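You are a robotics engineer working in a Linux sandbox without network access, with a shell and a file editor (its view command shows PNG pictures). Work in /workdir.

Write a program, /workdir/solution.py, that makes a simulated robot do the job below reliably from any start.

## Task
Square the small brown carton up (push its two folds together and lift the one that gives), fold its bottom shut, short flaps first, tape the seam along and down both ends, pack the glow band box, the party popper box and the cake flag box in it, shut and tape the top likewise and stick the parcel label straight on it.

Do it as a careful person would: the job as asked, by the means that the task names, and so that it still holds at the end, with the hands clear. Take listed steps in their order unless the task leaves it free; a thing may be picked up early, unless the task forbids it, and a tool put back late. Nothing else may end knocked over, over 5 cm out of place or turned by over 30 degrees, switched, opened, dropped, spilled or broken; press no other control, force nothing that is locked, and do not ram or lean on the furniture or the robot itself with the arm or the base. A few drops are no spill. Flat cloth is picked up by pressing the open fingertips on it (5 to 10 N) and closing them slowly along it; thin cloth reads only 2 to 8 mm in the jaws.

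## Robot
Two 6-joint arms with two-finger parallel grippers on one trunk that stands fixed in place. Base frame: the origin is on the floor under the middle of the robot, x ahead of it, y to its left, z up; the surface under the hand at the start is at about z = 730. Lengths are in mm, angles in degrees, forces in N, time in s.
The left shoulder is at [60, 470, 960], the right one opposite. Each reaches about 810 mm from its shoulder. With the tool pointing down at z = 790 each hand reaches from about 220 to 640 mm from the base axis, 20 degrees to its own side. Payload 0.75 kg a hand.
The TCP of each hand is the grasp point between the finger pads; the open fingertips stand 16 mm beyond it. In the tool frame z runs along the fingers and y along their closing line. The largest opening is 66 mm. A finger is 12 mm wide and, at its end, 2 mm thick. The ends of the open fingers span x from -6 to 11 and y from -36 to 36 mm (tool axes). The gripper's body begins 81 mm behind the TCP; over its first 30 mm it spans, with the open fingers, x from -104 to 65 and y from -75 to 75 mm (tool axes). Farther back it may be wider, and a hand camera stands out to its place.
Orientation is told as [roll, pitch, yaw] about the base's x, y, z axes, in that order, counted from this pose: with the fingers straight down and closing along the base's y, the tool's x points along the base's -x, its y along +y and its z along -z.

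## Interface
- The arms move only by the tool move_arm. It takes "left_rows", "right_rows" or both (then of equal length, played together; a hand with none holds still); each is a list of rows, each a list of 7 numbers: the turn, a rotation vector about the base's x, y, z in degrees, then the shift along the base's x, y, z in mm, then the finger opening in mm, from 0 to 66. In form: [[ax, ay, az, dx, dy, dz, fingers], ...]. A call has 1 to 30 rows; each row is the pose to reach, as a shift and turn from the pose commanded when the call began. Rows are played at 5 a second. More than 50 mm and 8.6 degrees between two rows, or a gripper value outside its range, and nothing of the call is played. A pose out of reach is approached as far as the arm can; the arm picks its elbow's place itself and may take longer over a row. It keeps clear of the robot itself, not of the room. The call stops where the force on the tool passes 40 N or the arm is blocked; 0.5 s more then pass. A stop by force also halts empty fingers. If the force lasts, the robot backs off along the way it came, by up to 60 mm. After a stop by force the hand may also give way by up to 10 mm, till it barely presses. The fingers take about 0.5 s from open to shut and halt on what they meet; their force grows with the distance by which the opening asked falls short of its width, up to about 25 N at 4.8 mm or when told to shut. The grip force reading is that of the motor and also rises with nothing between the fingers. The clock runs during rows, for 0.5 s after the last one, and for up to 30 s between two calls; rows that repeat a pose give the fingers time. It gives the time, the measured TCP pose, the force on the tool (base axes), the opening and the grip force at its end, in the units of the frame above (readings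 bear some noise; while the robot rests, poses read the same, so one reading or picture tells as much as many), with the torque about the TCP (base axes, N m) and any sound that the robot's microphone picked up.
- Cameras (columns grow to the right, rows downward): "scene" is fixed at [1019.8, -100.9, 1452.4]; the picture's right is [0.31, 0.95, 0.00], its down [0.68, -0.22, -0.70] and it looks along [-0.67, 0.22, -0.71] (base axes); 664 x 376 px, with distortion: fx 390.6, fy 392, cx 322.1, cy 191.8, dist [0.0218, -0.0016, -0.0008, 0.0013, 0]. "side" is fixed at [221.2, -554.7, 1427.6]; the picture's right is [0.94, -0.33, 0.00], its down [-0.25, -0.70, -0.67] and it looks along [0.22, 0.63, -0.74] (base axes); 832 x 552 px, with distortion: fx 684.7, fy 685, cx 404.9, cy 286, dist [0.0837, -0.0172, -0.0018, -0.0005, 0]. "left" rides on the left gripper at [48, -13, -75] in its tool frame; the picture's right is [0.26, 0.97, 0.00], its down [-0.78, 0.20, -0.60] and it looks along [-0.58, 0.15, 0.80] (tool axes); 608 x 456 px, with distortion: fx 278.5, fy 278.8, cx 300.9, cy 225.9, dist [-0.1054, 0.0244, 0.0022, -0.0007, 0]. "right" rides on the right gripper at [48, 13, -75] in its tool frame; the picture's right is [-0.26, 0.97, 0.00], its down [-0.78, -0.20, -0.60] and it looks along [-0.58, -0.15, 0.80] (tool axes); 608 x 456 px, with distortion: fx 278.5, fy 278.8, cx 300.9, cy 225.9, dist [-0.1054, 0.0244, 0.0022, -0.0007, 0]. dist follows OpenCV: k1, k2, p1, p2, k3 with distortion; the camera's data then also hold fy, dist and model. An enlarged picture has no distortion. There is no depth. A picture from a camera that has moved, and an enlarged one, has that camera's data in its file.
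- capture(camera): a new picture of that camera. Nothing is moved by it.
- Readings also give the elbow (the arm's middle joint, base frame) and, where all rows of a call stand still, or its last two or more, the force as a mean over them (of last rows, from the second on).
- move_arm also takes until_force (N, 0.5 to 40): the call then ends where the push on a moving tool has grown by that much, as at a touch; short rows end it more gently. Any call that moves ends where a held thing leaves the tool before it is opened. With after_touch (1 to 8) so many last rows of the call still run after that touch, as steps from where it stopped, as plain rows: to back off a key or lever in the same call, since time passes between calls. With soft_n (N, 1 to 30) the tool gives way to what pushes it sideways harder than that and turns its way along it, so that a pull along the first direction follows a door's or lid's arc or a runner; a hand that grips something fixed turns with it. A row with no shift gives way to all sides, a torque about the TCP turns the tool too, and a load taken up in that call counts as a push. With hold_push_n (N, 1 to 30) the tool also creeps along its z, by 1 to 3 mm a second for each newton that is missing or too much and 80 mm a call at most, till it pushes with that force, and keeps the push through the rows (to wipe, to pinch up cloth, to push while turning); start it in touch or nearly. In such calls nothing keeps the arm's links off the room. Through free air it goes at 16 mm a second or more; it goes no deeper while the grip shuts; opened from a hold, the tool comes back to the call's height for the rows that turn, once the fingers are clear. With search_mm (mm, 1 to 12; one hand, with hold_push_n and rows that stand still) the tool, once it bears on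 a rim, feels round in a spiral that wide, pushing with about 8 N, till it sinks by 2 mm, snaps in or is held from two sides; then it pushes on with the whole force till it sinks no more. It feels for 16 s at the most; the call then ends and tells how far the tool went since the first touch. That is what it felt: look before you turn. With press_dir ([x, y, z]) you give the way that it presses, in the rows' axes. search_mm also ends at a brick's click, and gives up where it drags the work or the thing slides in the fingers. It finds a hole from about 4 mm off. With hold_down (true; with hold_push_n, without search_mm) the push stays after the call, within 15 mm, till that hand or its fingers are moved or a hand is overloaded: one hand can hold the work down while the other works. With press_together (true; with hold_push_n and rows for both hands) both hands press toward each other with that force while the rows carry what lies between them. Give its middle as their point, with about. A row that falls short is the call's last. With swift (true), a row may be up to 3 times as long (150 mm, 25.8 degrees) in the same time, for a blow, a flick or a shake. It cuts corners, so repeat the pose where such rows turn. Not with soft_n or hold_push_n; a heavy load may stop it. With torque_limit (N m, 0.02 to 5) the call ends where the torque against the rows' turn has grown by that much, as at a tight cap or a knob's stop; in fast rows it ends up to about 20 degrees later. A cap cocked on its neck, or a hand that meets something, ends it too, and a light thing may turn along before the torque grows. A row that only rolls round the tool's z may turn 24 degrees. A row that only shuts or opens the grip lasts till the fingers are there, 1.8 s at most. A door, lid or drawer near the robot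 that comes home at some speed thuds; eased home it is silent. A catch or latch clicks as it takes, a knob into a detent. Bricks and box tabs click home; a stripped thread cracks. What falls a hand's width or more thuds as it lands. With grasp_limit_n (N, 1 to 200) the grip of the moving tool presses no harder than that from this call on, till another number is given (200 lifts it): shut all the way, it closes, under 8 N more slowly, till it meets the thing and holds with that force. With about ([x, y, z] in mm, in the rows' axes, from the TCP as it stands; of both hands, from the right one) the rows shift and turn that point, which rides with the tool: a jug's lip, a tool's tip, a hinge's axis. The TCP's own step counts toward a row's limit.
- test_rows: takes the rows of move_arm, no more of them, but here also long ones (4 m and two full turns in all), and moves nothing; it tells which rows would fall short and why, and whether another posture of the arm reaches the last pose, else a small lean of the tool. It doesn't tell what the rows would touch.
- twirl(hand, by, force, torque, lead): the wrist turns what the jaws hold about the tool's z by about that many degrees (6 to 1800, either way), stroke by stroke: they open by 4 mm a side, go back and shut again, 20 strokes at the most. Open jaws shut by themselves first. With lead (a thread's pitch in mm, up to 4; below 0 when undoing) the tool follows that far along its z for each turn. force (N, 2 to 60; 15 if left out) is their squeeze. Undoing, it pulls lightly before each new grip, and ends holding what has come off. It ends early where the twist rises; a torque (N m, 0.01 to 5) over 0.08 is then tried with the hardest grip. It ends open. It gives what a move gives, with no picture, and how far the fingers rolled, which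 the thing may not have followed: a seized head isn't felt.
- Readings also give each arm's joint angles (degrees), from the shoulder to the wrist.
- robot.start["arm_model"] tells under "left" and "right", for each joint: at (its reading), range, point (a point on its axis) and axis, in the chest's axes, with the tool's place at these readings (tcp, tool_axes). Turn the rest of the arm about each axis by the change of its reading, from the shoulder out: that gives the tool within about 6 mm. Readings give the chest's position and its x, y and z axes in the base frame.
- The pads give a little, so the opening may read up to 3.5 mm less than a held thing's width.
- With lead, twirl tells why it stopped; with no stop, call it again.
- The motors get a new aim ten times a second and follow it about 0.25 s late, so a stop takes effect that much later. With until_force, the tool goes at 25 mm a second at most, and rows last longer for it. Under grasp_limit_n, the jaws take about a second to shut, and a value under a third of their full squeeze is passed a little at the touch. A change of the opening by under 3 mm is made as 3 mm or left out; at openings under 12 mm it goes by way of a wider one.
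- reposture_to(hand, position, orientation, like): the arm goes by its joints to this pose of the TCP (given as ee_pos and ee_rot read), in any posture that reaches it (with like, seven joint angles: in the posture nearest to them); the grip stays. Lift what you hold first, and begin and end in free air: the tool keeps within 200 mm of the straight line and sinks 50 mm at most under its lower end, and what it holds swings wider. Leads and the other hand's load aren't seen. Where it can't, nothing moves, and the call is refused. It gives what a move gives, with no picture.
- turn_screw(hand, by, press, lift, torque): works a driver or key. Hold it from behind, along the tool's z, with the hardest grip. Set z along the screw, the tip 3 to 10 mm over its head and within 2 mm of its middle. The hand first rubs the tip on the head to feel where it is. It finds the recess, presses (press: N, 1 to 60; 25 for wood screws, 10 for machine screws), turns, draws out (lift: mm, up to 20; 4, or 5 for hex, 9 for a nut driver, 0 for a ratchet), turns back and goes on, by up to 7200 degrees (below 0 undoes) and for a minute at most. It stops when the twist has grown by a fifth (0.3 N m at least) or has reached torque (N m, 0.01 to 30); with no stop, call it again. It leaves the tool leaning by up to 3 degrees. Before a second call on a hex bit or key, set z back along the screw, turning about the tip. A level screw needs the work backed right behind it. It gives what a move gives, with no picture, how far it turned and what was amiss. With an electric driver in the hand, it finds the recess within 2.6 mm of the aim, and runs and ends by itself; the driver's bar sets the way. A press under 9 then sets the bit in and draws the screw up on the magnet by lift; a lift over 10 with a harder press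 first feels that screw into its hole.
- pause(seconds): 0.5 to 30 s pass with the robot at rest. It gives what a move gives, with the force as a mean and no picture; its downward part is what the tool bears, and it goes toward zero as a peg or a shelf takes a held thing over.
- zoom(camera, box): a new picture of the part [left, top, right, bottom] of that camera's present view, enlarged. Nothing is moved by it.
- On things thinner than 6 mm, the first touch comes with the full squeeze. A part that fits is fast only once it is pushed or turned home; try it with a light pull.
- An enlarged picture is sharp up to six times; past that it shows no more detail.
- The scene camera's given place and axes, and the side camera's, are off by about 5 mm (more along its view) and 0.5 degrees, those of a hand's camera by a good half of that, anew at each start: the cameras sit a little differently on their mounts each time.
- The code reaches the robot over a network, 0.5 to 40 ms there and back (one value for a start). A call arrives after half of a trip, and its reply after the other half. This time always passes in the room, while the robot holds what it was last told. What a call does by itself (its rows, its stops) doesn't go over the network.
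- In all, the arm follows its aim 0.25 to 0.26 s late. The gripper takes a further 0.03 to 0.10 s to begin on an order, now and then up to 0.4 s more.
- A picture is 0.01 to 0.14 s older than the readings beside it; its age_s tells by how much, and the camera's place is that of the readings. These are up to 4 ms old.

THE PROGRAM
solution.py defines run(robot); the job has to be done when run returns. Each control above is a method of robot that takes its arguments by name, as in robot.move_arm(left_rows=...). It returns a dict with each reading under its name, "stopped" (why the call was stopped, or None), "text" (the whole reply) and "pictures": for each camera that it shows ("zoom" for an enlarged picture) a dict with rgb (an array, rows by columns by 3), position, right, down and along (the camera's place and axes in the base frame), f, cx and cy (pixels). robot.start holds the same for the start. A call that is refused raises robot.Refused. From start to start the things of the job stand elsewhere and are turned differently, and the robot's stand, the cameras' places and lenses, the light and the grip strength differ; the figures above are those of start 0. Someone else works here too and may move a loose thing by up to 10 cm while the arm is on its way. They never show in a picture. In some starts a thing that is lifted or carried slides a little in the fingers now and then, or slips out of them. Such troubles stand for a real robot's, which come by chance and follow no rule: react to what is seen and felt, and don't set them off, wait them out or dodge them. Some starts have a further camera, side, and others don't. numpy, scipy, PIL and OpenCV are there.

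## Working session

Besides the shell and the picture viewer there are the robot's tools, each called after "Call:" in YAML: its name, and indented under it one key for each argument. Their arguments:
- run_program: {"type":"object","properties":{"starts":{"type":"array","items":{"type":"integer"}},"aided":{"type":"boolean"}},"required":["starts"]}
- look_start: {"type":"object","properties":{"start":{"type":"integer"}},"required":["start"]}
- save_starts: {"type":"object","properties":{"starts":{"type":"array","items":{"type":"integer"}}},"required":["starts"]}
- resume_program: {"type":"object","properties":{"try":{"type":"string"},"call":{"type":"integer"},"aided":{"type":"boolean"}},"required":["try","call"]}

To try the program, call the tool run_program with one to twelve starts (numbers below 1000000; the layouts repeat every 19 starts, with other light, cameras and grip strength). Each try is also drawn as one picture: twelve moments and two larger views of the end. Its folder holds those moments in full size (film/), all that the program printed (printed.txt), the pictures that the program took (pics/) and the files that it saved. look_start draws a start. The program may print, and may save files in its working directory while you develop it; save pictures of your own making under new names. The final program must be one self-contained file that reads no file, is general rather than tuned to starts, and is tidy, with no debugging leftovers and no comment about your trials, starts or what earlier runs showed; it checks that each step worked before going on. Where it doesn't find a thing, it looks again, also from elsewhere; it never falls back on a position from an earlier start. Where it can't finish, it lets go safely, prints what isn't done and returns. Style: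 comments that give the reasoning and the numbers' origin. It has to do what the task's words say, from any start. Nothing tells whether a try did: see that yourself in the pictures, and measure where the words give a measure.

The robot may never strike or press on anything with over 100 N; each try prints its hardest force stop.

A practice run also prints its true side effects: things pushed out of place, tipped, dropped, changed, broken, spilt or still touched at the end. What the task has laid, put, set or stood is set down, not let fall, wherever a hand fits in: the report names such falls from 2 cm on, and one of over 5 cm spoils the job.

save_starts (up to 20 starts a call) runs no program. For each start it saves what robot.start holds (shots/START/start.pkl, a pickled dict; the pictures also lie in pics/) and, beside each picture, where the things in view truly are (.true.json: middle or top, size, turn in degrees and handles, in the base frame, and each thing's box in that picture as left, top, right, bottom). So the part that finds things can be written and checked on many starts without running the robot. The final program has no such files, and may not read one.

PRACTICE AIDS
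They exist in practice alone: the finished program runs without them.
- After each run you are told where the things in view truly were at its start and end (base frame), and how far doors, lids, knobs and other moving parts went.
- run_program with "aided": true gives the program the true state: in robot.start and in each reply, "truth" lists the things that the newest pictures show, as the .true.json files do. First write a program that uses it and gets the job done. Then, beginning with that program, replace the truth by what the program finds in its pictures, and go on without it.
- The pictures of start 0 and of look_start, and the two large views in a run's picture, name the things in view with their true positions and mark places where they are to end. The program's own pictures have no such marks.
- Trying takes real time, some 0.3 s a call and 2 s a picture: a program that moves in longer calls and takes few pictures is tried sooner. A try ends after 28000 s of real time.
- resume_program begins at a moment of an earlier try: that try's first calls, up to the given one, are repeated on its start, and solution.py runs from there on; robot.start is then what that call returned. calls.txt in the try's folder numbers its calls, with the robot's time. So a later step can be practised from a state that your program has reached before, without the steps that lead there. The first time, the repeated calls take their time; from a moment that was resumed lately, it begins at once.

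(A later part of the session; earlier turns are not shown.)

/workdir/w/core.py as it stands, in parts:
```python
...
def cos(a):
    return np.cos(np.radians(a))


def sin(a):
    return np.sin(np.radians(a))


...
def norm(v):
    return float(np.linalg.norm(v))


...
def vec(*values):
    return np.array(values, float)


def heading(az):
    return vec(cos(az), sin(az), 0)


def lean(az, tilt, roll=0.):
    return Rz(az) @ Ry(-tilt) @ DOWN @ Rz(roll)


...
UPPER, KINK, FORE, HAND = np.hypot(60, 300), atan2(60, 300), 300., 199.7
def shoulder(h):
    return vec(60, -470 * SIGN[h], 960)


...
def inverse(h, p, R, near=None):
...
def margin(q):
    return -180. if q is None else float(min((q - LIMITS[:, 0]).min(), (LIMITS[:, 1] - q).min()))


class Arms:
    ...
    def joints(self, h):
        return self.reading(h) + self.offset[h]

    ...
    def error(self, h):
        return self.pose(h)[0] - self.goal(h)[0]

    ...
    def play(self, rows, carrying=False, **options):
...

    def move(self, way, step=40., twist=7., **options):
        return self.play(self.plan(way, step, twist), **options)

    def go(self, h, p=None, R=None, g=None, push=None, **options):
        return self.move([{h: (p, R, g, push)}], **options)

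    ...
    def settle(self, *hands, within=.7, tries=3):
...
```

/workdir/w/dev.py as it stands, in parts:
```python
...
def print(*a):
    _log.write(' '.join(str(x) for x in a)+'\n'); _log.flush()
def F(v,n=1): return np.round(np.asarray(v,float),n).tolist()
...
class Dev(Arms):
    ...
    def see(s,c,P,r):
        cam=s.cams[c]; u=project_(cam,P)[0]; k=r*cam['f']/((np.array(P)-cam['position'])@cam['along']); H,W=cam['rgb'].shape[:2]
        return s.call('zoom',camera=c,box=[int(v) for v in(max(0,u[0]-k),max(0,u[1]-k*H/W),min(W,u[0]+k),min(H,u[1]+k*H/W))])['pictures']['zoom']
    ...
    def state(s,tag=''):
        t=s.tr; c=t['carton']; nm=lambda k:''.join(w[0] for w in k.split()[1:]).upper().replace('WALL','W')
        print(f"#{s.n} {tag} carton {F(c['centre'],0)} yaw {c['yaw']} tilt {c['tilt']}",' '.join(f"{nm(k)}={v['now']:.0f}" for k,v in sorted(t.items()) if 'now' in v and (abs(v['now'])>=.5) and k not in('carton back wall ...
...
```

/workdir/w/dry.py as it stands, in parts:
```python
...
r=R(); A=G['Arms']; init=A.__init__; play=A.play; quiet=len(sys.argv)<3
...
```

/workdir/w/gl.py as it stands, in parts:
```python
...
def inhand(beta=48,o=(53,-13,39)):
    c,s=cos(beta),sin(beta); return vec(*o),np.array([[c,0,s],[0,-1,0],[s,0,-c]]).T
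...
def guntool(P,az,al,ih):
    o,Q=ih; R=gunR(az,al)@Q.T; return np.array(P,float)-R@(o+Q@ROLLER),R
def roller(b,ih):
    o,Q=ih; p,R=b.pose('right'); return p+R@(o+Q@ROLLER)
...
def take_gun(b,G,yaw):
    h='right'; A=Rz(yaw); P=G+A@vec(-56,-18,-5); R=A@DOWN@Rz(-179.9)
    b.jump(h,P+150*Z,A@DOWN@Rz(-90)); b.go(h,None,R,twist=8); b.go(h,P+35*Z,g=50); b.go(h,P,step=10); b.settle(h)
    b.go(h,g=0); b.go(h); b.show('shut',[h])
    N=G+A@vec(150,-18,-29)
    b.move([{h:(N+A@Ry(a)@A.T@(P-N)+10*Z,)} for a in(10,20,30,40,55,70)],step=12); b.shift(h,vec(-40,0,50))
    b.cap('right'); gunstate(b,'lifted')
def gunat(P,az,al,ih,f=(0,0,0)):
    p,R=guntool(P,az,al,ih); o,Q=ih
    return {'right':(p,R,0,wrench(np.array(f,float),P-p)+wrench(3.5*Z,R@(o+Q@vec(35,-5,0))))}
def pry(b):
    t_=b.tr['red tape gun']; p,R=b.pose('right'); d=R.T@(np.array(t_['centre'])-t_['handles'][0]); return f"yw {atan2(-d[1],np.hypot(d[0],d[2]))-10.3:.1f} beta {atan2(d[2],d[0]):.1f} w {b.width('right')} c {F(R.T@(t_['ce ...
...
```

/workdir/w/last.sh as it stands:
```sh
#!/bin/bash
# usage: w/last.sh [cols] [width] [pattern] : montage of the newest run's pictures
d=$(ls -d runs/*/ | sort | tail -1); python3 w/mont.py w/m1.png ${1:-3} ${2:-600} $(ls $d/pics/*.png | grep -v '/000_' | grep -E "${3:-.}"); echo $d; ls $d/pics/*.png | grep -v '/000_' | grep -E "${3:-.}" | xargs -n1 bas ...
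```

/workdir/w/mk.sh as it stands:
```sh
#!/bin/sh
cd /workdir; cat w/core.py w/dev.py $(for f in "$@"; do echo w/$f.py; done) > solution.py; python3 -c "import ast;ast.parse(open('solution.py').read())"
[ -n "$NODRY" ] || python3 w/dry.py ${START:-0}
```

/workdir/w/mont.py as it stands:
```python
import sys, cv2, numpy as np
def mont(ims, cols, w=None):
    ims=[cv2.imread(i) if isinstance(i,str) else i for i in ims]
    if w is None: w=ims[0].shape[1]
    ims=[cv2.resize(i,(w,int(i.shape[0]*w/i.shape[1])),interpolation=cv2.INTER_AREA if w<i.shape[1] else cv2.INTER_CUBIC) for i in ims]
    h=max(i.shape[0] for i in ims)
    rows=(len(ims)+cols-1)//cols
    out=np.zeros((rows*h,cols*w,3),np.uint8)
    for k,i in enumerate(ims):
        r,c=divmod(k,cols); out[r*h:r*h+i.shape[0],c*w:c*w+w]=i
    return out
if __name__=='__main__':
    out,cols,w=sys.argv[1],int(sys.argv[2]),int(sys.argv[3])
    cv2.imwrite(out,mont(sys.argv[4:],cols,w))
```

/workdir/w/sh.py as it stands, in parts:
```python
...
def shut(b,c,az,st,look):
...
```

```bash
cd /workdir
cat w/e26.py; echo ------; cat w/e11.py; echo -----; cat w/e13.py; echo -----; cat w/e15.py; echo ----; cat w/rl.py; echo ----; cat w/fl.py | head -40; echo; cat w/dry.py
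```

```text
def run(robot):
    b=Dev(robot,resume=('037_start0',171)); c=vec(376,1,856); az=153; u=heading(az); v=heading(az-90)
    b.ih=ih=inhand(48.5,(48,-12.5,44)); T=c+58*Z
    def st(t,P=None):
        b.see('scene',T,170); r=roller(b,ih)-c; b.state()
        print(f'#{b.n}',t,'roller',F([r@u,r@v,r[2]]),'F',F(b.last['right_contact_force'],0),'Mv',F(b.last['right_moment']@v,2),pry(b))
    at=lambda P,al,f=(0,0,0):gunat(P,az,al,ih,f)
    b.go('right',vec(420,-250,1060),lean(30,0,-90),twist=8); b.go('right',None,lean(45,42,0)); 
    b.move([at(T-90*u-70*v+25*Z,85),at(T-90*u+15*Z,85)],step=25); b.settle('right')
    b.move([at(T-90*u,85,-6*Z)],step=3); st('down')
    b.move([at(T-20*u,85,-6*Z)],step=5); st('-20')
    b.move([{'left':(b.goal('left')[0]+60*Z,None,66,np.zeros(3))}],step=10); b.shift('left',vec(0,250,0)); st('left off')
    for s,al in((0,60),(20,45),(40,30),(60,20),(80,10)):
        d=np.interp(al,[10,85],[12,0])
        b.move([at(T+(s-20)*u-d*Z,al,-4*Z)],step=10,twist=4); b.move([at(T+s*u-d*Z,al,-4*Z)],step=4); st(f'{s} al {al}')
    b.move([at(T+80*u+30*Z,20)],step=5); st('up')
------
def drag(b,C0,az0,C1,az1):
    def at(k,z):
        az=az0+k*(az1-az0); u=heading(az); C=C0+k*(C1-C0)
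        return {'left':(*tip(C+60*u+(9+z)*Z,lean(az+180,0)),50),'right':(*tip(C-190*u+(13+z)*Z,lean(az,0)),50)}
    for h in HANDS: b.jump(h,*at(0,100)[h][:2])
    b.move([at(0,20)]); b.move([at(0,-8)],step=10); b.show('press')
    b.move([at(k,-8) for k in(.25,.5,.75,1)],step=10); b.show('dragged'); b.move([at(1,50)]); b.cap('scene'); b.state()
def run(robot):
    b=Dev(robot); drag(b,vec(415,80,730),69,vec(390,105,730),90)
    t=b.tr['carton']; az=t['yaw']+180; u=heading(az); B0=vec(*t['centre'][:2],730)+110*u; T=(-5,0,16)
    def st(t): b.see('scene',vec(400,0,800),300); b.state(t); b.show(t)
    def at(a,sq,lift=0,back=0):
        B=B0+np.interp(a,[15,70],[0,-100])*u
        ll=np.interp(a,[35,100],[20,62]); lr=np.interp(a,[20,80],[16,55])
        C=B-220*u+150*(-cos(a)*u+sin(a)*Z)+3.5*Z-3.5*sin(a)*u
        d=np.interp(a,[15,45,90],[4,22,45]); f=min(107-lr,max(a,1))if 107-lr<a else 107-lr
        C=C+d*(cos(f)*u-sin(f)*Z)
        return {'left':(*tip(B+(5+lift+np.interp(a,[35,100],[0,12]))*Z+(3.5*sin(a)-sq*.55)*u,lean(az+180,ll),T),50),'right':(*tip(C+lift*Z+(sq*.45-back)*u,lean(az,lr),T),50)}
    b.move([at(2,-24,45)]); b.move([at(2,-24,15)]); b.move([at(2,-24,1),at(2,0)],step=5); st('touch')
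    b.move([at(2,30)],step=4); st('sq')
    for a,s in((7,30),(9,36),(14,34),(20,25)): b.move([at(a,s)],step=4); st(a)
    if b.tr['carton right wall']['now']<10: return
    b.move([at(a,s) for a,s in((25,15),(30,10),(35,6),(40,4),(45,2))],step=8); st(45)
    b.move([at(a,0) for a in(50,55,60,65,70)],step=8); st(70)
    b.move([at(a,0) for a in(75,80,85,90)],step=8); st(90)
    for k in(15,30,45): b.move([at(90,0,0,k)],step=8); b.wait(2); st(f'back{k}')
-----
def run(robot):
    b=Dev(robot,resume=('019_start0',7)); T=(-5,0,16); ll,lr,zr=20,22,7.3
    t=b.tr['carton']; az=t['yaw']+180; u=heading(az); B0=vec(*t['centre'][:2],730)+110*u; dz={h:0 for h in HANDS}
    def st(t): b.see('scene',vec(400,0,800),300); b.state(t); b.show(t)
    def at(a,gap,f=0,zl=0,zr=zr,back=0):
        B=B0+np.interp(a,[15,75],[0,-100])*u; l=np.interp(a,[45,100],[ll,60]); w=-cos(a)*u+sin(a)*Z
        C=B-220*u+150*w+(zr-5.2)*Z; d=min(a,45)
        return {'left':(*tip(B+(gap+3.5*sin(a))*u+(12*sin(l)+zl+dz['left'])*Z,lean(az+180,l),T),50,-f*cos(d)*u),'right':(*tip(C-(gap+back)*u+dz['right']*Z,lean(az,lr),T),50,f*(cos(d)*u-sin(d)*Z))}
    b.move([at(2,12,0,26,30)]); b.move([at(2,12,0,-3,12*sin(lr)-3)],step=8)
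    dz={h:b.error(h)[2]-3 for h in HANDS}; print('dz',F(list(dz.values())))
    b.move([at(2,16,0,4,zr+4),at(2,7,0,.3)],step=5); b.settle(*HANDS)
    b.move([at(2,-2,3,.3)],step=3); b.show('touch')
    b.move([at(2,-2,16,.3),at(7,-2,20,.3)],step=3); st(6)
    b.move([at(a,-2,f,.3) for a,f in((10,20),(15,20),(20,19))],step=5); st(20)
    if b.tr['carton right wall']['now']<10: return
    b.move([at(a,-2,f,1) for a,f in((25,18),(30,17),(35,15),(40,13),(45,12))],step=8); st(45)
    b.move([at(a,-2,10,1) for a in(50,55,60,65,70)],step=8); st(70)
    b.move([at(a,-2,8,1) for a in(75,80,85,90)],step=8); st(90)
    for a in(80,70,60): b.move([{'right':(at(90,-2,0,1)['right'][0]+150*(-cos(a)*u+(sin(a)-1)*Z),None,None,0*u)}],step=8); b.wait(2); st(f'back{a}')
-----
def run(robot):
    b=Dev(robot,resume=('022_start0',24)); u=heading(88); p,R=b.goal('right'); T=vec(-5,0,16); P=p+R@T-150*Z
    def at(a,f,th,l=22,up=0): return {'right':(*tip(P+150*(-cos(a)*u+sin(a)*Z)+up*Z,lean(88,l),T),None,f*(sin(th)*u-cos(th)*Z))}
    def st(t): b.see('scene',vec(400,60,800),200); b.state(t); b.show(t,['right'])
    b.move([at(95,10,30),at(104,20,5)],step=8); st(104)
    L=b.goal('left')[0]; b.go('left',L+15*u+10*Z,push=0*u,step=8); b.go('left',L+130*u+130*Z); st('left gone')
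    for a,f in((108,20),(112,19),(118,17),(126,14),(134,12),(140,10)):
        b.move([at(a,f,0,22-(a-104)*.5)],step=5); st(a)
        if b.tr['carton right wall']['now']<95: return
    b.move([at(a,f,0,l) for a,f,l in((130,7,9),(120,6,14),(110,5,18),(100,3,20),(92,1,22))],step=8); st(92)
    b.move([at(85,0,0,up=15)],step=8); st('off'); b.wait(20); st('wait')
----
SIDE={'left':1,'right':-1}
def roll(b,c0,az0,c1,az1,off,th=10,f=14,top=915,st=None):
    """c0,c1: wall middles at start/end; off: clamp offset (x,z) at start"""
    def at(c,az,rho,gap,f=0,up=0):
        u=heading(az); M=Rz(az-90)@Ry(rho); out={}
        for h,s in SIDE.items():
            R=M@Ry(-45)@lean(-90*s,90-th)
            out[h]=(*tip(c+M@vec(off[0],s*(113.7+gap),off[1])+up*Z,R,(-4,0,16)),50,-s*f*u)
        return out
    up=lambda c:vec(c[0],c[1],top)
    for h in HANDS: b.jump(h,*at(c0,az0,0,50,0,130)[h][:2],flipped=True)
    b.move([at(c0,az0,0,25,0,60),at(c0,az0,0,15)]); b.settle(*HANDS); b.move([at(c0,az0,0,0,f)],step=4); st('clamp')
    b.move([at(up(c0),az0,0,0,f)],step=20); st('up')
    b.move([at(up(c0+(c1-c0)*k),az0+(az1-az0)*k,90*k,0,f) for k in np.linspace(0,1,15)[1:]],step=20); st('rolled')
    b.move([at(c1+15*Z,az1,90,0,f)],step=20); b.move([at(c1-2*Z,az1,90,0,f)],step=4); st('down')
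    b.move([at(c1-2*Z,az1,90,0,0),at(c1,az1,90,15)],step=5); b.move([at(c1,az1,90,45,0,40),at(c1,az1,90,50,0,150)]); st('off')
----
def fold_short(b,c,az,st):
    u=heading(az); v=heading(az-90); H=c[2]+46.2
    def at(a,r,out=0,up=0,l=15):
        W={}
        for h,s in SIDE.items():
            R=tool(-s*sin(l)*u-cos(l)*Z,u)      # D405 on the far side
            P=vec(c[0],c[1],H)+s*u*(111.7+out-r*sin(a)+1.75*cos(a))+Z*(up+r*cos(a)+1.75*sin(a))
            W[h]=(*tip(P,R,(0,-s*35,16)),66)
        return W
    for h in HANDS: b.jump(h,*at(0,55,25,70)[h][:2])
    b.move([at(0,55,25,70),at(0,55,15)]); b.settle(*HANDS)
    for A in((0,15,30),(45,60),(75,90),(105,120),(135,)):
        b.move([at(a,np.interp(a,[0,60],[55,38]),l=np.interp(a,[60,135],[15,22])) for a in A],step=8); st(A[-1])
    b.move([at(a,38,l=20) for a in(120,100,80,60)]+[at(30,70,20,60)],step=15); st('off')
def swivel(b,c0,az0,c1,az1,st,h='right'):
    def at(k,up,g):
        az=az0+k*(az1-az0); c=c0+k*(c1-c0); v=heading(az-90)
        u=heading(az); return {h:(c-76.7*v-45*u+(126-24+up)*Z,tool(sin(25)*u-cos(25)*Z,-v),g)}
    b.jump(h,*at(0,80,50)[h][:2]); b.move([at(0,50,50),at(0,0,50)],step=20); b.move([at(0,0,0)]); b.move([at(0,0,0)]); st('grip')
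    b.move([at(k,3,0) for k in np.linspace(0,1,9)],step=15,twist=4); b.move([at(1,-1,0)]); b.settle(h); b.move([at(1,-1,40)]); b.move([at(1,60,40)]); st('turned')
def fold_long(b,c,az,st):
    v=heading(az-90); H=c[2]+50.3
    def at(a,r,out=0,up=0,f=0):
        W={}; l=np.interp(a,[30,80],[24,28])
        for h,s in SIDE.items():
            R=tool(-s*sin(l)*v-cos(l)*Z,v); n=s*v*cos(a)+Z*sin(a)
            P=vec(c[0],c[1],H)+s*v*(76.7+out-r*sin(a))+Z*(up+r*cos(a))+1.75*n
            W[h]=(*tip(P,R,(0,-s*35,16)),66,-f*n)
        return W
    for h in HANDS: b.jump(h,*at(0,55,25,50)[h][:2])
    b.move([at(0,55,25,50),at(0,55,15)]); b.settle(*HANDS)
    for A in((0,10,20),(30,),(45,60),(75,90)):
        b.move([at(a,np.interp(a,[0,60],[55,48]),f=np.interp(a,[0,40,90],[2,7,14])) for a in A],step=6); st(A[-1])
        if b.last['stopped']: return
    b.move([at(90,48,f=22)]); st('press')
    b.move([at(a,48) for a in(80,60,40)]+[at(20,70,30,30)],step=15); st('off')

"""kinematic dry run of solution.py: python3 w/dry.py [start]"""
import sys,pickle,os,json,glob,numpy as np,traceback
os.chdir('/tmp'); src=open('/workdir/solution.py').read(); G={}; exec(compile(src,'solution.py','exec'),G)
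exec(open('/workdir/w/col.py').read(),G)
from scipy.spatial.transform import Rotation as Ro
n=int(sys.argv[1]) if len(sys.argv)>1 else 0
sys.path.insert(0,'/workdir/w'); import lay
class R:
    class Refused(Exception): pass
    def __init__(s):
        s.start=pickle.load(open(f'/workdir/shots/{n}/start.pkl','rb')); s.start['truth']=[dict(t) for t in lay.things(n).values()]
        s.q={h:np.delete(np.array(s.start[h+'_joint angles'],float),2) for h in G['HANDS']}; s.w={h:66 for h in s.q}; s.calls=0; s.sing={}
    def rep(s):
        r=dict(s.start,stopped=None,text='',truth=[]); s.calls+=1
        for h,q in s.q.items():
            if s.b is not None: q=s.b.aim[h]-s.b.offset[h]
            p,T=G['forward'](h,q); r.update({h+'_ee_pos':p,h+'_ee_rot':Ro.from_matrix(T@G['DOWN']).as_euler('xyz',degrees=True),h+'_joint angles':np.insert(q,2,0),h+'_width':round(s.b.grip[h],1)})
        return r
    def move_arm(s,**k): return s.rep()
    pause=move_arm
    def reposture_to(s,hand,like,**k): s.b.aim[hand]=np.delete(like,2)+s.b.offset[hand]; return s.rep()
    def capture(s,camera): return s.rep()
    def zoom(s,camera,box): r=s.rep(); r['pictures']={'zoom':s.start['pictures'][camera]}; return r
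r=R(); A=G['Arms']; init=A.__init__; play=A.play; quiet=len(sys.argv)<3
def i2(self,*a,**k): r.b=self; init(self,*a,**k)
def p2(self,rows,**k):
    for h in rows[0]:
        Q=np.array([x[h][0] for x in rows]); m=np.abs(Q[:,4]).min(); mg=min(G['margin'](q) for q in Q)
        d=max(G['norm'](G['links'](h,q)[1]-G['shoulder'](h)) for q in Q)
        if m<18 or mg<5 or d>572: print(f'  call {getattr(self,"n",0)+1} {h}: |q4| {m:.0f} margin {mg:.0f} dist {d:.0f}',np.round(Q[-1]))
    worst={}
    for x in rows:
        Bs={h:G['balls'](h,x[h][0] if h in x else self.aim[h],x[h][1] if h in x else self.grip[h],getattr(self,'ih',None) if h=='right' else None) for h in G['HANDS']}
        D={'hands':G['apart'](Bs['left'],Bs['right'])}
        for h in x:
            D[h+'-plate']=G['off_box'](Bs[h],np.array([40,0,800.]),0,np.array([150,620,33.]))
            D[h+'-pole']=G['off_box'](Bs[h],np.array([-235,0,1200.]),0,np.array([35,35,400.]))
        for n_,d in D.items(): worst[n_]=min(worst.get(n_,1e9),d)
    bad={n_:round(d) for n_,d in worst.items() if d<12}
    if bad: print(f'  call {getattr(self,"n",0)+1} close',bad)
    return play(self,rows,**k)
A.__init__=i2; A.play=p2
if quiet: G['print']=lambda *a:None
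try: G['run'](r); print('dry ok',r.calls)
except Exception: print(''.join(traceback.format_exc().splitlines(True)[-9:]))
```

View /workdir/start0/pics/000_scene.png

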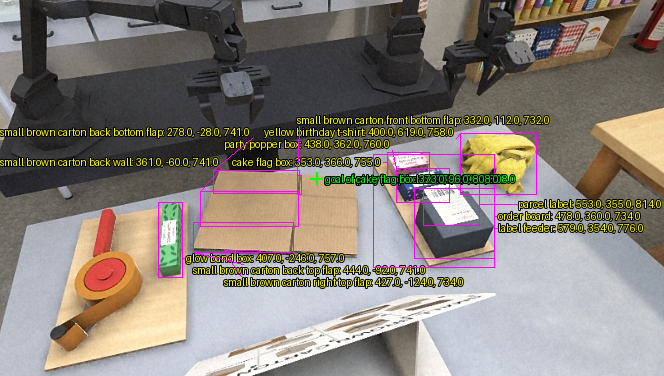

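View /workdir/start0/pics/000_side.png

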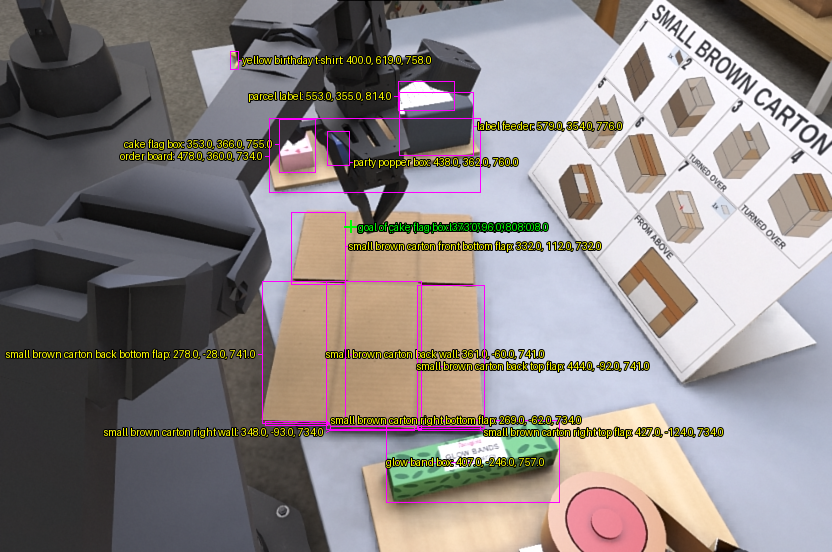

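```bash
cd /workdir; cat > w/e32.py <<'E'
def run(robot):
    b=Dev(robot,resume=('055_start0',112)); c=vec(414,32,856); az=95; u=heading(az); v=heading(az-90)
    take_gun(b,vec(454,-370,768),-5)
    b.ih=ih=inhand(48.5,(48,-12.5,44)); T=c+(52.5+12)*Z
    def st(t):
        b.see('side',T-70*u-30*Z,150); r=roller(b,ih)-c; b.state()
        print(f'#{b.n}',t,'roller',F([r@u,r@v,r[2]]),'e',F(b.error('right')),'F',F(b.last['right_contact_force'],0),pry(b))
    at=lambda P,al,f=(0,0,0):gunat(P,az+180,al,ih,f)
    b.go('right',vec(420,-250,1060),lean(30,0,-90),twist=8)
    b.move([at(T-30*u+60*Z,45)],step=30,twist=8); st('over')
    b.move([at(T+15*u+15*Z,45)],step=25); b.settle('right'); st('near')
    b.move([at(T+15*u,45,-7*Z)],step=3); st('down')
    b.move([at(T-60*u,45,-7*Z)],step=5); st('-60')
E
w/mk.sh gl e32
```

```text
  File "solution.py", line 367, in run
    b.move([at(T-30*u+60*Z,45)],step=30,twist=8); st('over')
    ~~~~~~^^^^^^^^^^^^^^^^^^^^^^^^^^^^^^^^^^^^^^
  File "solution.py", line 255, in move
    return self.play(self.plan(way, step, twist), **options)
                     ~~~~~~~~~^^^^^^^^^^^^^^^^^^
  File "solution.py", line 215, in plan
    raise Trouble(f'the {h} arm does not reach {np.round(p)} {q[h]}')
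Trouble: the right arm does not reach [ 420. -137. 1139.] None
```

```bash
cd /workdir; cat > /tmp/t.py <<'E'
exec(open('w/core.py').read()); exec(open('w/gl.py').read())
ih=inhand(48.5,(48,-12.5,44))
for c in (vec(414,32,856),vec(370,-20,856),vec(370,-20,782)):
  for az in (275,255,235):
    for al in (45,30,20,8):
        out=[]
        for s,dz in((15,0),(-60,0),(-125,0),(-125,-70)):
            P=c+(64.5+dz)*Z-s*heading(az); p,R=guntool(P,az,al,ih); q=inverse('right',p,R)
            out.append('%4.0f'%norm(p-HAND*R[:,2]-shoulder('right'))+(' q4 %4.0f m %3.0f'%(q[4],margin(q)) if q is not None else ' '*14))
        print(c,az,al,' | '.join(out))
E
python3 /tmp/t.py
```

```text
[414.  32. 856.] 275 45  630               |  603 q4  126 m   0 |  586 q4  127 m  -1 |  561 q4  119 m   1
[414.  32. 856.] 275 30  583 q4  114 m   7 |  562 q4  118 m  -2 |  552 q4  123 m  -2 |  535 q4  117 m   9
[414.  32. 856.] 275 20  559 q4  112 m  -0 |  542 q4  117 m   6 |  536 q4  123 m   3 |  525 q4  118 m   8
[414.  32. 856.] 275 8  542 q4  112 m  14 |  528 q4  118 m   8 |  524 q4  124 m   2 |  522 q4  120 m   6
[414.  32. 856.] 255 45  553 q4   94 m  27 |  506 q4   96 m  18 |  472 q4  100 m  12 |  440 q4   93 m   1
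[414.  32. 856.] 255 30  484 q4   87 m  -1 |  442 q4   92 m  -2 |  412 q4   98 m   3 |  388 q4   92 m  14
[414.  32. 856.] 255 20  448 q4   87 m   9 |  407 q4   93 m  15 |  380 q4   99 m  20 |  365 q4   94 m  31
[414.  32. 856.] 255 8  419 q4   91 m  30 |  381 q4   96 m  30 |  357 q4  102 m  24 |  354 q4   97 m  29
[414.  32. 856.] 235 45  487 q4   68 m  33 |  427 q4   69 m  27 |  379 q4   72 m  24 |  339 q4   66 m  11
[414.  32. 856.] 235 30  402 q4   60 m   0 |  340 q4   64 m  -4 |  293 q4   70 m  -5 |  258 q4   67 m  13
[414.  32. 856.] 235 20  354 q4   62 m  14 |  291 q4   67 m  17 |  242 q4   73 m  18 |  216 q4   72 m  28
[414.  32. 856.] 235 8  313 q4   70 m  42 |  248 q4   76 m  35 |  197 q4   82 m  25 |  192 q4   83 m  24
[370. -20. 856.] 275 45  571 q4  116 m  10 |  548 q4  120 m   6 |  535 q4  124 m   1 |  508 q4  116 m  -1
[370. -20. 856.] 275 30  525 q4  111 m  -4 |  509 q4  117 m   3 |  504 q4  123 m   3 |  484 q4  115 m  11
[370. -20. 856.] 275 20  501 q4  111 m  11 |  490 q4  117 m   9 |  489 q4  123 m   3 |  477 q4  117 m   9
[370. -20. 856.] 275 8  484 q4  112 m  14 |  476 q4  119 m   7 |  479 q4  124 m   2 |  477 q4  119 m   7
[370. -20. 856.] 255 45  495 q4   92 m  19 |  453 q4   97 m  12 |  424 q4  103 m   6 |  389 q4   95 m  -5
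[370. -20. 856.] 255 30  427 q4   88 m  -3 |  390 q4   96 m   3 |  367 q4  103 m   9 |  340 q4   95 m  21
[370. -20. 856.] 255 20  391 q4   89 m  16 |  356 q4   97 m  21 |  337 q4  104 m  22 |  320 q4   97 m  29
[370. -20. 856.] 255 8  362 q4   93 m  33 |  330 q4  100 m  26 |  315 q4  106 m  20 |  312 q4   99 m  27
[370. -20. 856.] 235 45  430 q4   68 m  28 |  375 q4   72 m  25 |  332 q4   78 m  22 |  286 q4   71 m   8
[370. -20. 856.] 235 30  344 q4   63 m  -3 |  288 q4   70 m  -5 |  248 q4   80 m  -5 |  206 q4   74 m  14
[370. -20. 856.] 235 20  294 q4   65 m  17 |  236 q4   73 m  18 |  197 q4   84 m  17 |  164 q4   79 m  18
[370. -20. 856.] 235 8  251 q4   75 m  36 |  191 q4   81 m  23 |  150 q4   90 m  15 |  144 q4   84 m  14
[370. -20. 782.] 275 45  544 q4  108 m   6 |  520 q4  111 m  -3 |  507 q4  115 m  -0 |  488 q4  107 m   8
[370. -20. 782.] 275 30  505 q4  105 m   7 |  489 q4  110 m  14 |  484 q4  115 m  11 |  474 q4  108 m  18
[370. -20. 782.] 275 20  489 q4  106 m  20 |  477 q4  111 m  15 |  476 q4  116 m  10 |  475 q4  110 m  16
[370. -20. 782.] 275 8  483 q4  109 m  17 |  475 q4  114 m  12 |  477 q4  119 m   7 |  486 q4  114 m  12
[370. -20. 782.] 255 45  464 q4   85 m   8 |  419 q4   89 m   1 |  387 q4   94 m  -5 |  363 q4   86 m   6
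[370. -20. 782.] 255 30  403 q4   83 m   9 |  363 q4   89 m  16 |  339 q4   95 m  21 |  326 q4   87 m  32
[370. -20. 782.] 255 20  375 q4   86 m  28 |  339 q4   91 m  34 |  319 q4   96 m  30 |  317 q4   89 m  37
[370. -20. 782.] 255 8  360 q4   91 m  35 |  328 q4   95 m  31 |  313 q4   98 m  28 |  326 q4   92 m  31
[370. -20. 782.] 235 45  394 q4   62 m  15 |  332 q4   65 m  10 |  284 q4   70 m   8 |  250 q4   64 m  -1
[370. -20. 782.] 235 30  314 q4   61 m  11 |  251 q4   66 m  14 |  204 q4   74 m  15 |  182 q4   69 m  22
[370. -20. 782.] 235 20  273 q4   67 m  36 |  210 q4   72 m  27 |  163 q4   79 m  18 |  159 q4   75 m  17
[370. -20. 782.] 235 8  248 q4   79 m  35 |  187 q4   83 m  23 |  145 q4   84 m  14 |  172 q4   81 m  20
```

```bash
cd /workdir; cat > w/e32.py <<'E'
def run(robot):
    b=Dev(robot,resume=('055_start0',112)); c=vec(414,32,856); az=95; u=heading(az); v=heading(az-90)
    take_gun(b,vec(454,-370,768),-5)
    b.ih=ih=inhand(48.5,(48,-12.5,44)); T=c+(52.5+12)*Z
    def st(t):
        b.see('side',T-70*u-30*Z,150); r=roller(b,ih)-c; b.state()
        print(f'#{b.n}',t,'roller',F([r@u,r@v,r[2]]),'e',F(b.error('right')),'F',F(b.last['right_contact_force'],0),pry(b),F(b.joints('right'),0))
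    at=lambda P,al,f=(0,0,0):gunat(P,271,al,ih,f)
    print(F(b.aim['right'],0),F(inverse('right',*at(T-130*u+50*Z,15)['right'][:2]),0))
    b.move([at(T-130*u+50*Z,15)],step=30,twist=8); st('over')
    b.move([at(T+15*u+15*Z,15)],step=25); b.settle('right'); st('near')
    b.move([at(T+15*u-6*Z,15,-6*Z)],step=3); st('down')
    b.move([at(T-60*u-6*Z,15,-6*Z)],step=5); st('-60')
E
w/mk.sh gl e32;  python3 w/dry.py 0 v | grep '^\['
```

```text
    b.move([at(T-130*u+50*Z,15)],step=30,twist=8); st('over')
    ~~~~~~^^^^^^^^^^^^^^^^^^^^^^^^^^^^^^^^^^^^^^^
  File "solution.py", line 255, in move
    return self.play(self.plan(way, step, twist), **options)
                     ~~~~~~~~~^^^^^^^^^^^^^^^^^^
  File "solution.py", line 215, in plan
    raise Trouble(f'the {h} arm does not reach {np.round(p)} {q[h]}')
Trouble: the right arm does not reach [ 489. -367. 1017.] [   4.67250901   21.65610615   71.05813075   19.97875961   96.1470596
 -178.49996166]

[9.0, 20.0, 73.0, 0.0, 86.0, -166.0] [5.0, 32.0, 74.0, 65.0, 122.0, 163.0]
```

```bash
cd /workdir; python3 - <<'E'
s=open('w/e32.py').read()
s=s.replace("""    b.move([at(T-130*u+50*Z,15)],step=30,twist=8); st('over')
""","""    h='right'; b.go(h,vec(400,-380,1020)); q=inverse(h,*at(T-130*u+50*Z,15)[h][:2])
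    b.play([{h:(np.r_[b.aim[h][:5],q[5]],0,np.zeros(6))},{h:(q,0,np.zeros(6))}]); st('over')
""")
open('w/e32.py','w').write(s)
E
w/mk.sh gl e32
```

```text
  call 123 right: |q4| 82 margin 4 dist 517 [  5.  32.  74.  65. 122. 163.]
dry ok 18
```

Call:
resume_program:
  try: "055_start0"
  call: 112
  aided: true

```text
start 0: the program crashed; ended at 182 s after 14 calls; force stops 0; side effects: ship carton back bottom is still touched; ship carton front bottom is still touched; ship gun is still touched; picture: runs/056_start0/film.png
truly, at the start (base frame, mm): small brown carton middle [415.0, 80.0, 732.0], turned -111.0 degrees; glow band box middle [407.0, -246.0, 757.0], turned -5.0 degrees; small brown carton inside top [373.0, 96.0, 808.0], turned -111.0 degrees; party popper box middle [438.0, 362.0, 760.0], turned -93.0 degrees; cake flag box middle [353.0, 366.0, 755.0], turned -93.0 degrees; parcel label middle [553.0, 355.0, 814.0], turned -93.0 degrees; small brown carton back wall middle [361.0, -60.0, 741.0], turned to 178.0 degrees (shut 90.0, open 0.0); small brown carton right wall middle [348.0, -93.0, 734.0], turned to 2.0 degrees (shut 90.0, open 0.0); small brown carton back bottom flap middle [278.0, -28.0, 741.0], turned to 0.0 degrees (shut 90.0, open 0.0); small brown carton back top flap middle [444.0, -92.0, 741.0], turned to 0.0 degrees (shut 90.0, open 0.0); small brown carton right bottom flap middle [269.0, -62.0, 734.0], turned to -0.0 degrees (shut 90.0, open 0.0); small brown carton right top flap middle [427.0, -124.0, 734.0], turned to -0.0 degrees (shut 90.0, open 0.0); order board middle [478.0, 360.0, 734.0], turned -93.0 degrees; label feeder middle [579.0, 354.0, 776.0], turned -93.0 degrees; yellow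 birthday t-shirt middle [400.0, 619.0, 758.0], its own corners (two of the hem, then the upper outer ends) [[337.0, 637.0, 732.0], [366.0, 550.0, 732.0], [396.0, 523.0, 731.0], [356.0, 701.0, 731.0]], the middle of its top edge [500.0, 598.0, 732.0], 20% lying open; small brown carton front bottom flap middle [332.0, 112.0, 732.0], turned to 0.0 degrees (shut 90.0, open 0.0)
truly, at the end (base frame, mm): small brown carton middle [339.0, 28.0, 856.0], turned -85.0 degrees; glow band box middle [407.0, -246.0, 757.0], turned -5.0 degrees; small brown carton inside top [415.0, 35.0, 901.0], turned -85.0 degrees; party popper box middle [438.0, 362.0, 760.0], turned -93.0 degrees; cake flag box middle [353.0, 366.0, 755.0], turned -93.0 degrees; parcel label middle [553.0, 355.0, 814.0], turned -93.0 degrees; small brown carton left bottom flap middle [408.0, 105.0, 903.0], turned to 90.0 degrees (shut 90.0, open 0.0); small brown carton left wall middle [406.0, 143.0, 856.0], turned to 87.4 degrees (shut 90.0, open 0.0); small brown carton front bottom flap middle [377.0, 32.0, 907.0], turned to 89.9 degrees (shut 90.0, open 0.0); red tape gun middle [447.0, -361.0, 968.0], turned -6.0 degrees; small brown carton back bottom flap middle [454.0, 31.0, 907.0], turned to 90.3 degrees (shut 90.0, open 0.0); small brown carton back wall middle [492.0, 34.0, 856.0], turned to 92.6 degrees (shut 90.0, open 0.0); small brown carton left top flap middle [406.0, 143.0, 772.0], turned to -0.0 degrees (shut 90.0, open 0.0); small brown carton right bottom flap middle [423.0, -42.0, 903.0], turned to 90.0 degrees (shut 90.0, open 0.0); small brown carton front top flap middle [338.0, 28.0, 768.0], turned to -1.3 degrees (shut 90.0, open 0.0); small brown carton back top flap middle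 [491.0, 34.0, 768.0], turned to 2.3 degrees (shut 90.0, open 0.0)
truly, parts that move: small brown carton back wall turns from 90 (shut) to 0 (open) degrees: 178 at the start, 91.9 to 178 on the way, 92.6 at the end; small brown carton right wall turns from 90 (shut) to 0 (open) degrees: 2 at the start, 2 to 88.1 on the way, 87.4 at the end; small brown carton back bottom flap turns from 90 (shut) to 0 (open) degrees: 0 at the start, 0 to 90.3 on the way, 90.3 at the end; small brown carton back top flap turns from 90 (shut) to 0 (open) degrees: 0 at the start, -0.4 to 12 on the way, 2.3 at the end; small brown carton right bottom flap turns from 90 (shut) to 0 (open) degrees: -0 at the start, -0 to 114.8 on the way, 90 at the end; small brown carton right top flap turns from 90 (shut) to 0 (open) degrees: -0 at the start, -0 to -0 on the way, -0 at the end; small brown carton front bottom flap turns from 90 (shut) to 0 (open) degrees: 0 at the start, 0 to 90.3 on the way, 89.9 at the end; small brown carton left bottom flap turns from 90 (shut) to 0 (open) degrees: 64.9 at the start, 64.9 to 114.1 on the way, 90 at the end
Traceback (most recent call last):
  File "solution.py", line 368, in run
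    b.play([{h:(np.r_[b.aim[h][:5],q[5]],0,np.zeros(6))},{h:(q,0,np.zeros(6))}]); st('over')
    ~~~~~~^^^^^^^^^^^^^^^^^^^^^^^^^^^^^^^^^^^^^^^^^^^^^^^^^^^^^^^^^^^^^^^^^^^^^^
  File "solution.py", line 316, in play
    def play(s,rows,**k): r=super().play(rows,**k); s.save(); return r
                            ~~~~~~~~~~~~^^^^^^^^^^
  File "solution.py", line 242, in play
    stopped = self.call('move_arm', **arguments, **options)['stopped']
              ~~~~~~~~~^^^^^^^^^^^^^^^^^^^^^^^^^^^^^^^^^^^^
  File "solution.py", line 308, in call
    r=getattr(s.robot,name)(**a); s.n+=1; s.note(r)
Refused: row 1 steps farther than a row can; nothing moved
```

```bash
cd /workdir; python3 - <<'E'
s=open('w/core.py').read()
s=s.replace("""    def move(self, way, step=40.""","""    def swing(self, h, *stations, **options):
        rows, q = [], self.aim[h]
        for to in stations:
            rows += [{h: (step, self.grip[h], np.zeros(6))} for step in np.linspace(q, to, int(np.abs(to - q).max() / 8) + 2)[1:]]
            q = to
        return self.play(rows, **options)

    def move(self, way, step=40.""")
open('w/core.py','w').write(s)
s=open('w/e32.py').read()
s=s.replace("b.play([{h:(np.r_[b.aim[h][:5],q[5]],0,np.zeros(6))},{h:(q,0,np.zeros(6))}])","b.swing(h,np.r_[b.aim[h][:5],q[5]],q)")
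open('w/e32.py','w').write(s)
E
w/mk.sh gl e32
```

```text
  call 123 right: |q4| 82 margin 4 dist 517 [  5.  32.  74.  65. 122. 163.]
dry ok 19
```

Call:
resume_program:
  try: "055_start0"
  call: 112
  aided: true

```text
start 0: the program ran to its end; ended at 205 s after 24 calls; force stops 0; side effects: ship carton back bottom is still touched; ship carton front bottom is still touched; ship gun is still touched; picture: runs/057_start0/film.png
truly, at the start (base frame, mm): small brown carton middle [415.0, 80.0, 732.0], turned -111.0 degrees; glow band box middle [407.0, -246.0, 757.0], turned -5.0 degrees; small brown carton inside top [373.0, 96.0, 808.0], turned -111.0 degrees; party popper box middle [438.0, 362.0, 760.0], turned -93.0 degrees; cake flag box middle [353.0, 366.0, 755.0], turned -93.0 degrees; parcel label middle [553.0, 355.0, 814.0], turned -93.0 degrees; small brown carton back wall middle [361.0, -60.0, 741.0], turned to 178.0 degrees (shut 90.0, open 0.0); small brown carton right wall middle [348.0, -93.0, 734.0], turned to 2.0 degrees (shut 90.0, open 0.0); small brown carton back bottom flap middle [278.0, -28.0, 741.0], turned to 0.0 degrees (shut 90.0, open 0.0); small brown carton back top flap middle [444.0, -92.0, 741.0], turned to 0.0 degrees (shut 90.0, open 0.0); small brown carton right bottom flap middle [269.0, -62.0, 734.0], turned to -0.0 degrees (shut 90.0, open 0.0); small brown carton right top flap middle [427.0, -124.0, 734.0], turned to -0.0 degrees (shut 90.0, open 0.0); order board middle [478.0, 360.0, 734.0], turned -93.0 degrees; label feeder middle [579.0, 354.0, 776.0], turned -93.0 degrees; yellow birthday t-shirt middle [400.0, 619.0, 758.0], its own corners (two of the hem, then the upper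 outer ends) [[337.0, 637.0, 732.0], [366.0, 550.0, 732.0], [396.0, 523.0, 731.0], [356.0, 701.0, 731.0]], the middle of its top edge [500.0, 598.0, 732.0], 20% lying open; small brown carton front bottom flap middle [332.0, 112.0, 732.0], turned to 0.0 degrees (shut 90.0, open 0.0)
truly, at the end (base frame, mm): small brown carton middle [339.0, 28.0, 856.0], turned -85.0 degrees; glow band box middle [407.0, -246.0, 757.0], turned -5.0 degrees; small brown carton inside top [415.0, 35.0, 901.0], turned -85.0 degrees; party popper box middle [438.0, 362.0, 760.0], turned -93.0 degrees; cake flag box middle [353.0, 366.0, 755.0], turned -93.0 degrees; parcel label middle [553.0, 355.0, 814.0], turned -93.0 degrees; small brown carton left bottom flap middle [408.0, 105.0, 903.0], turned to 90.0 degrees (shut 90.0, open 0.0); small brown carton left wall middle [407.0, 143.0, 856.0], turned to 87.4 degrees (shut 90.0, open 0.0); small brown carton front bottom flap middle [377.0, 31.0, 907.0], turned to 90.3 degrees (shut 90.0, open 0.0); red tape gun middle [419.0, -146.0, 1003.0], turned 95.0 degrees; small brown carton back bottom flap middle [454.0, 31.0, 907.0], turned to 90.3 degrees (shut 90.0, open 0.0); small brown carton back wall middle [492.0, 34.0, 856.0], turned to 92.6 degrees (shut 90.0, open 0.0); small brown carton left top flap middle [407.0, 143.0, 772.0], turned to -0.0 degrees (shut 90.0, open 0.0); small brown carton right bottom flap middle [423.0, -42.0, 903.0], turned to 90.0 degrees (shut 90.0, open 0.0); small brown carton front top flap middle [338.0, 28.0, 768.0], turned to -1.4 degrees (shut 90.0, open 0.0); small brown carton back top flap middle [491.0, 34.0, 768.0], turned to 2.4 degrees (shut 90.0, open 0.0)
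truly, parts that move: small brown carton back wall turns from 90 (shut) to 0 (open) degrees: 178 at the start, 92.6 to 178 on the way, 92.6 at the end; small brown carton right wall turns from 90 (shut) to 0 (open) degrees: 2 at the start, 2 to 87.4 on the way, 87.4 at the end; small brown carton back bottom flap turns from 90 (shut) to 0 (open) degrees: 0 at the start, 0 to 90.3 on the way, 90.3 at the end; small brown carton back top flap turns from 90 (shut) to 0 (open) degrees: 0 at the start, 0 to 2.4 on the way, 2.4 at the end; small brown carton right bottom flap turns from 90 (shut) to 0 (open) degrees: -0 at the start, -0 to 90 on the way, 90 at the end; small brown carton right top flap turns from 90 (shut) to 0 (open) degrees: -0 at the start, -0 to -0 on the way, -0 at the end; small brown carton front bottom flap turns from 90 (shut) to 0 (open) degrees: 0 at the start, 0 to 90.3 on the way, 90.3 at the end; small brown carton left bottom flap turns from 90 (shut) to 0 (open) degrees: 90 at the start, 90 to 90 on the way, 90 at the end
```

```bash
cd /workdir; cat $(ls -d runs/*/ | tail -1)log.txt; w/last.sh 2 700 zoom
```

```text
#121 shut r p=[396,-385,763] e=[-0.4,-1.8,-0.1] er=0.4 F=[0,0,5] w=21.8 q345=[0,34,-160]
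#124 lifted gun c [48.4, -24.0, 42.6] h [-12.8, -6.5, -28.0] beta 49.1 yw 10.6 yaw -6.0 tilt 50 w 21.8
[9.0, 20.0, 73.0, 0.0, 86.0, -166.0] [5.0, 32.0, 74.0, 65.0, 122.0, 163.0]
#128  carton [339.0, 28.0, 856.0] yaw -85.0 tilt 90 BBF=90 BTF=2 FBF=90 FTF=-1 LBF=90 LW=87 RBF=90 RW=87
#128 over roller [-134.0, -3.4, 103.9] e [-1.1, -0.9, -3.7] F [-14.0, -0.0, -6.0] yw -0.6 beta 51.6 w 21.8 c [52.0, -18.0, 50.0] [5.0, 32.0, 74.0, 64.0, 122.0, 164.0]
#132  carton [339.0, 28.0, 856.0] yaw -85.0 tilt 90 BBF=90 BTF=2 FBF=90 FTF=-1 LBF=90 LW=87 RBF=90 RW=87
#132 near roller [14.7, -0.8, 79.4] e [0.3, -0.2, 0.4] F [-14.0, -6.0, -4.0] yw -0.6 beta 52.0 w 21.8 c [51.0, -17.0, 51.0] [21.0, 39.0, 69.0, 71.0, 108.0, 167.0]
#133 SOUND heard: rip
#134  carton [339.0, 28.0, 856.0] yaw -85.0 tilt 90 BBF=90 BTF=2 FBF=90 FTF=-1 LBF=90 LW=87 RBF=90 RW=87
#134 down roller [15.8, -1.0, 58.7] e [-0.1, -0.2, -1.8] F [-2.0, -2.0, 3.0] yw 0.5 beta 52.3 w 21.8 c [50.0, -19.0, 51.0] [21.0, 40.0, 71.0, 70.0, 107.0, 163.0]
#135 SOUND heard: rip
#136  carton [339.0, 28.0, 856.0] yaw -85.0 tilt 90 BBF=90 BTF=2 FBF=90 FTF=-1 LBF=90 LW=87 RBF=90 RW=87
#136 -60 roller [-62.2, 0.4, 55.9] e [0.7, -2.4, -3.0] F [13.0, 4.0, -3.0] yw 1.6 beta 52.1 w 22.0 c [50.0, -20.0, 50.0] [12.0, 37.0, 77.0, 65.0, 113.0, 157.0]
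runs/057_start0/
137_zoom.png 156_zoom.png 160_zoom.png 162_zoom.png 164_zoom.png 
```

View /workdir/w/m1.png

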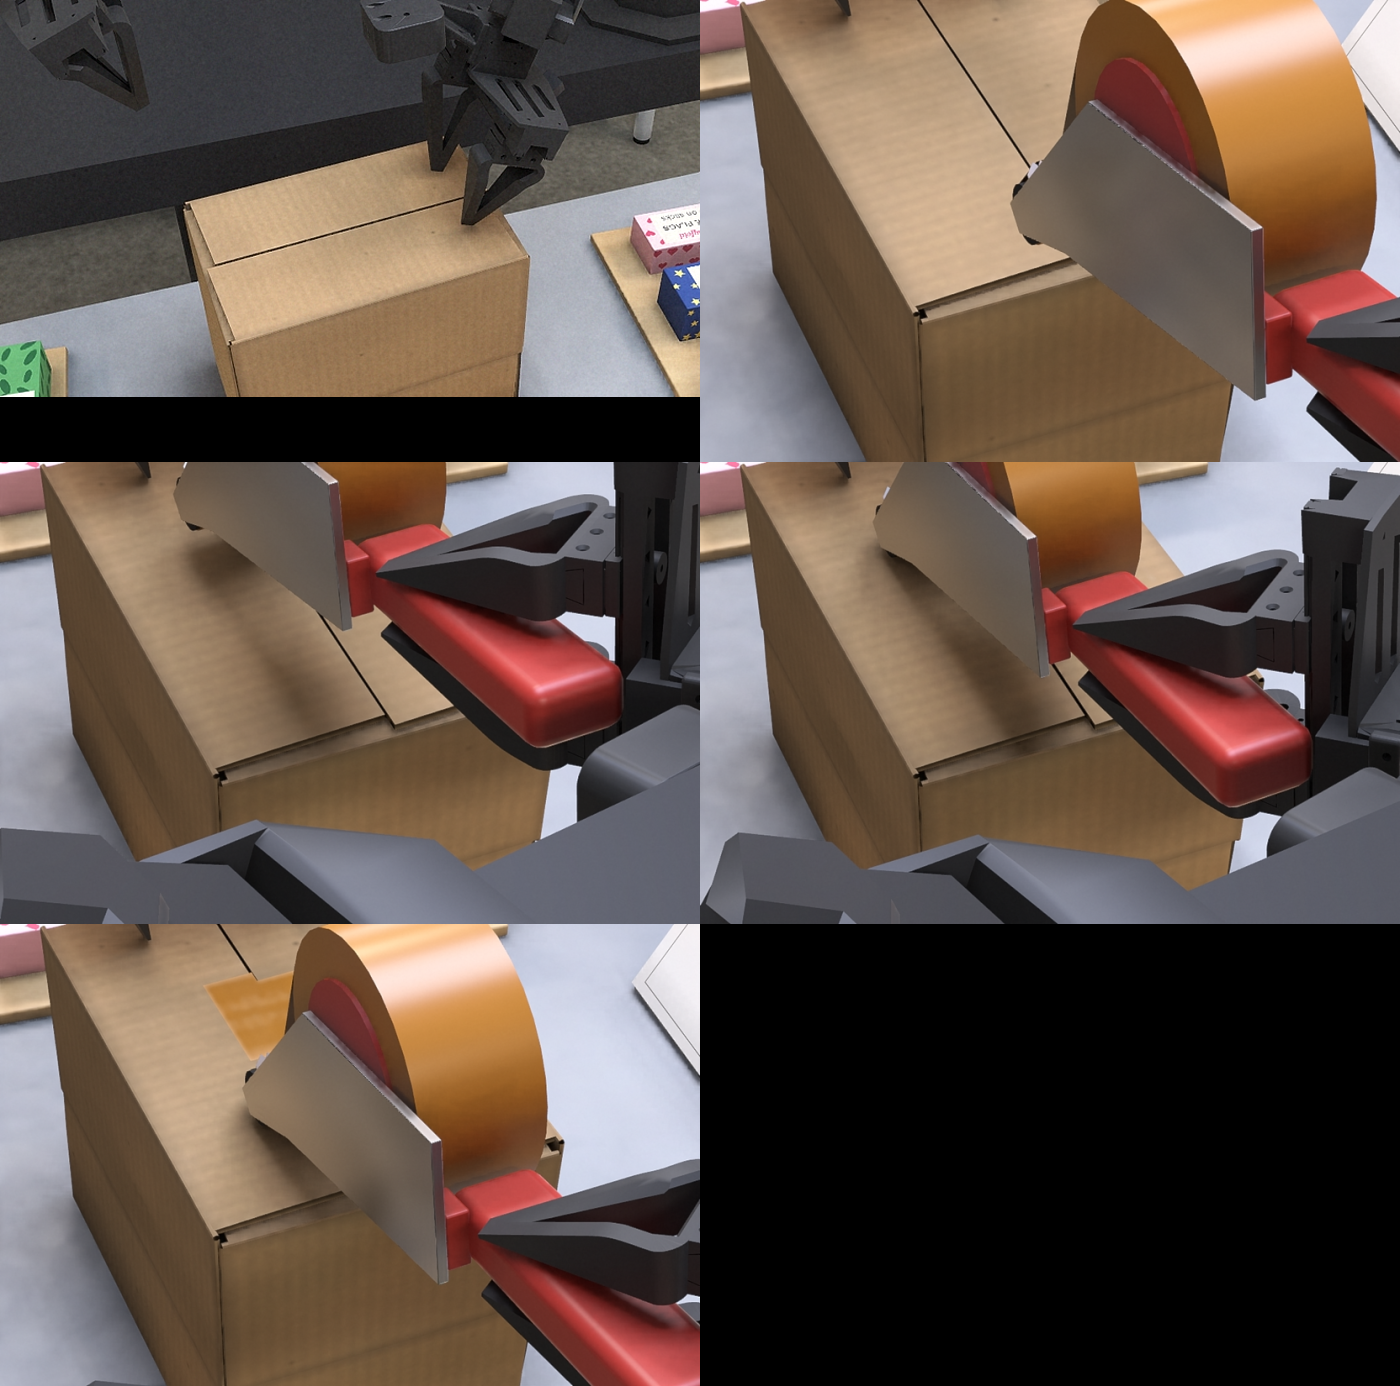

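```bash
cd /workdir; cat > w/e33.py <<'E'
def run(robot):
    b=Dev(robot,resume=('057_start0',136)); c=vec(415,31,856); az=95; u=heading(az); v=heading(az-90)
    b.ih=ih=inhand(52,(51,-17,51)); T=c+(52.5+12)*Z
    def st(t,cam='side'):
        b.see(cam,T-110*u-40*Z,120); r=roller(b,ih)-c; b.state()
        print(f'#{b.n}',t,'roller',F([r@u,r@v,r[2]]),'e',F(b.error('right')),'F',F(b.last['right_contact_force'],0),pry(b),F(b.joints('right'),0))
    at=lambda P,al,f=(0,0,0):gunat(P,269,al,ih,f)
    E=c+52.5*Z-113.5*u
    def corner(a,al,f=6,d=3): n=Z*cos(a)-u*sin(a); return at(E+(12-d)*n,al,-f*n)
    b.move([at(T-100*u-3*Z,15,-6*Z),corner(0,15)],step=5); st('end')
    b.move([corner(a,15-a/9) for a in(22,45,68,90)],step=4,twist=2); st('corner')
    for s in(25,50,70): b.move([at(E-9*u-s*Z,5,7*u)],step=4); st(s,'scene')
    b.move([at(E-40*u-70*Z,5)],step=6); st('off','scene')
    b.move([at(E-100*u-70*Z,5)],step=6); st('off','scene')
    b.move([at(E-150*u-30*Z,10)],step=10); st('off','scene'); st('off')
E
w/mk.sh gl e33
```

```text
  call 151 right: |q4| 120 margin 1 dist 501 [-14.  43.  80.  49. 125. 136.]
dry ok 17
```

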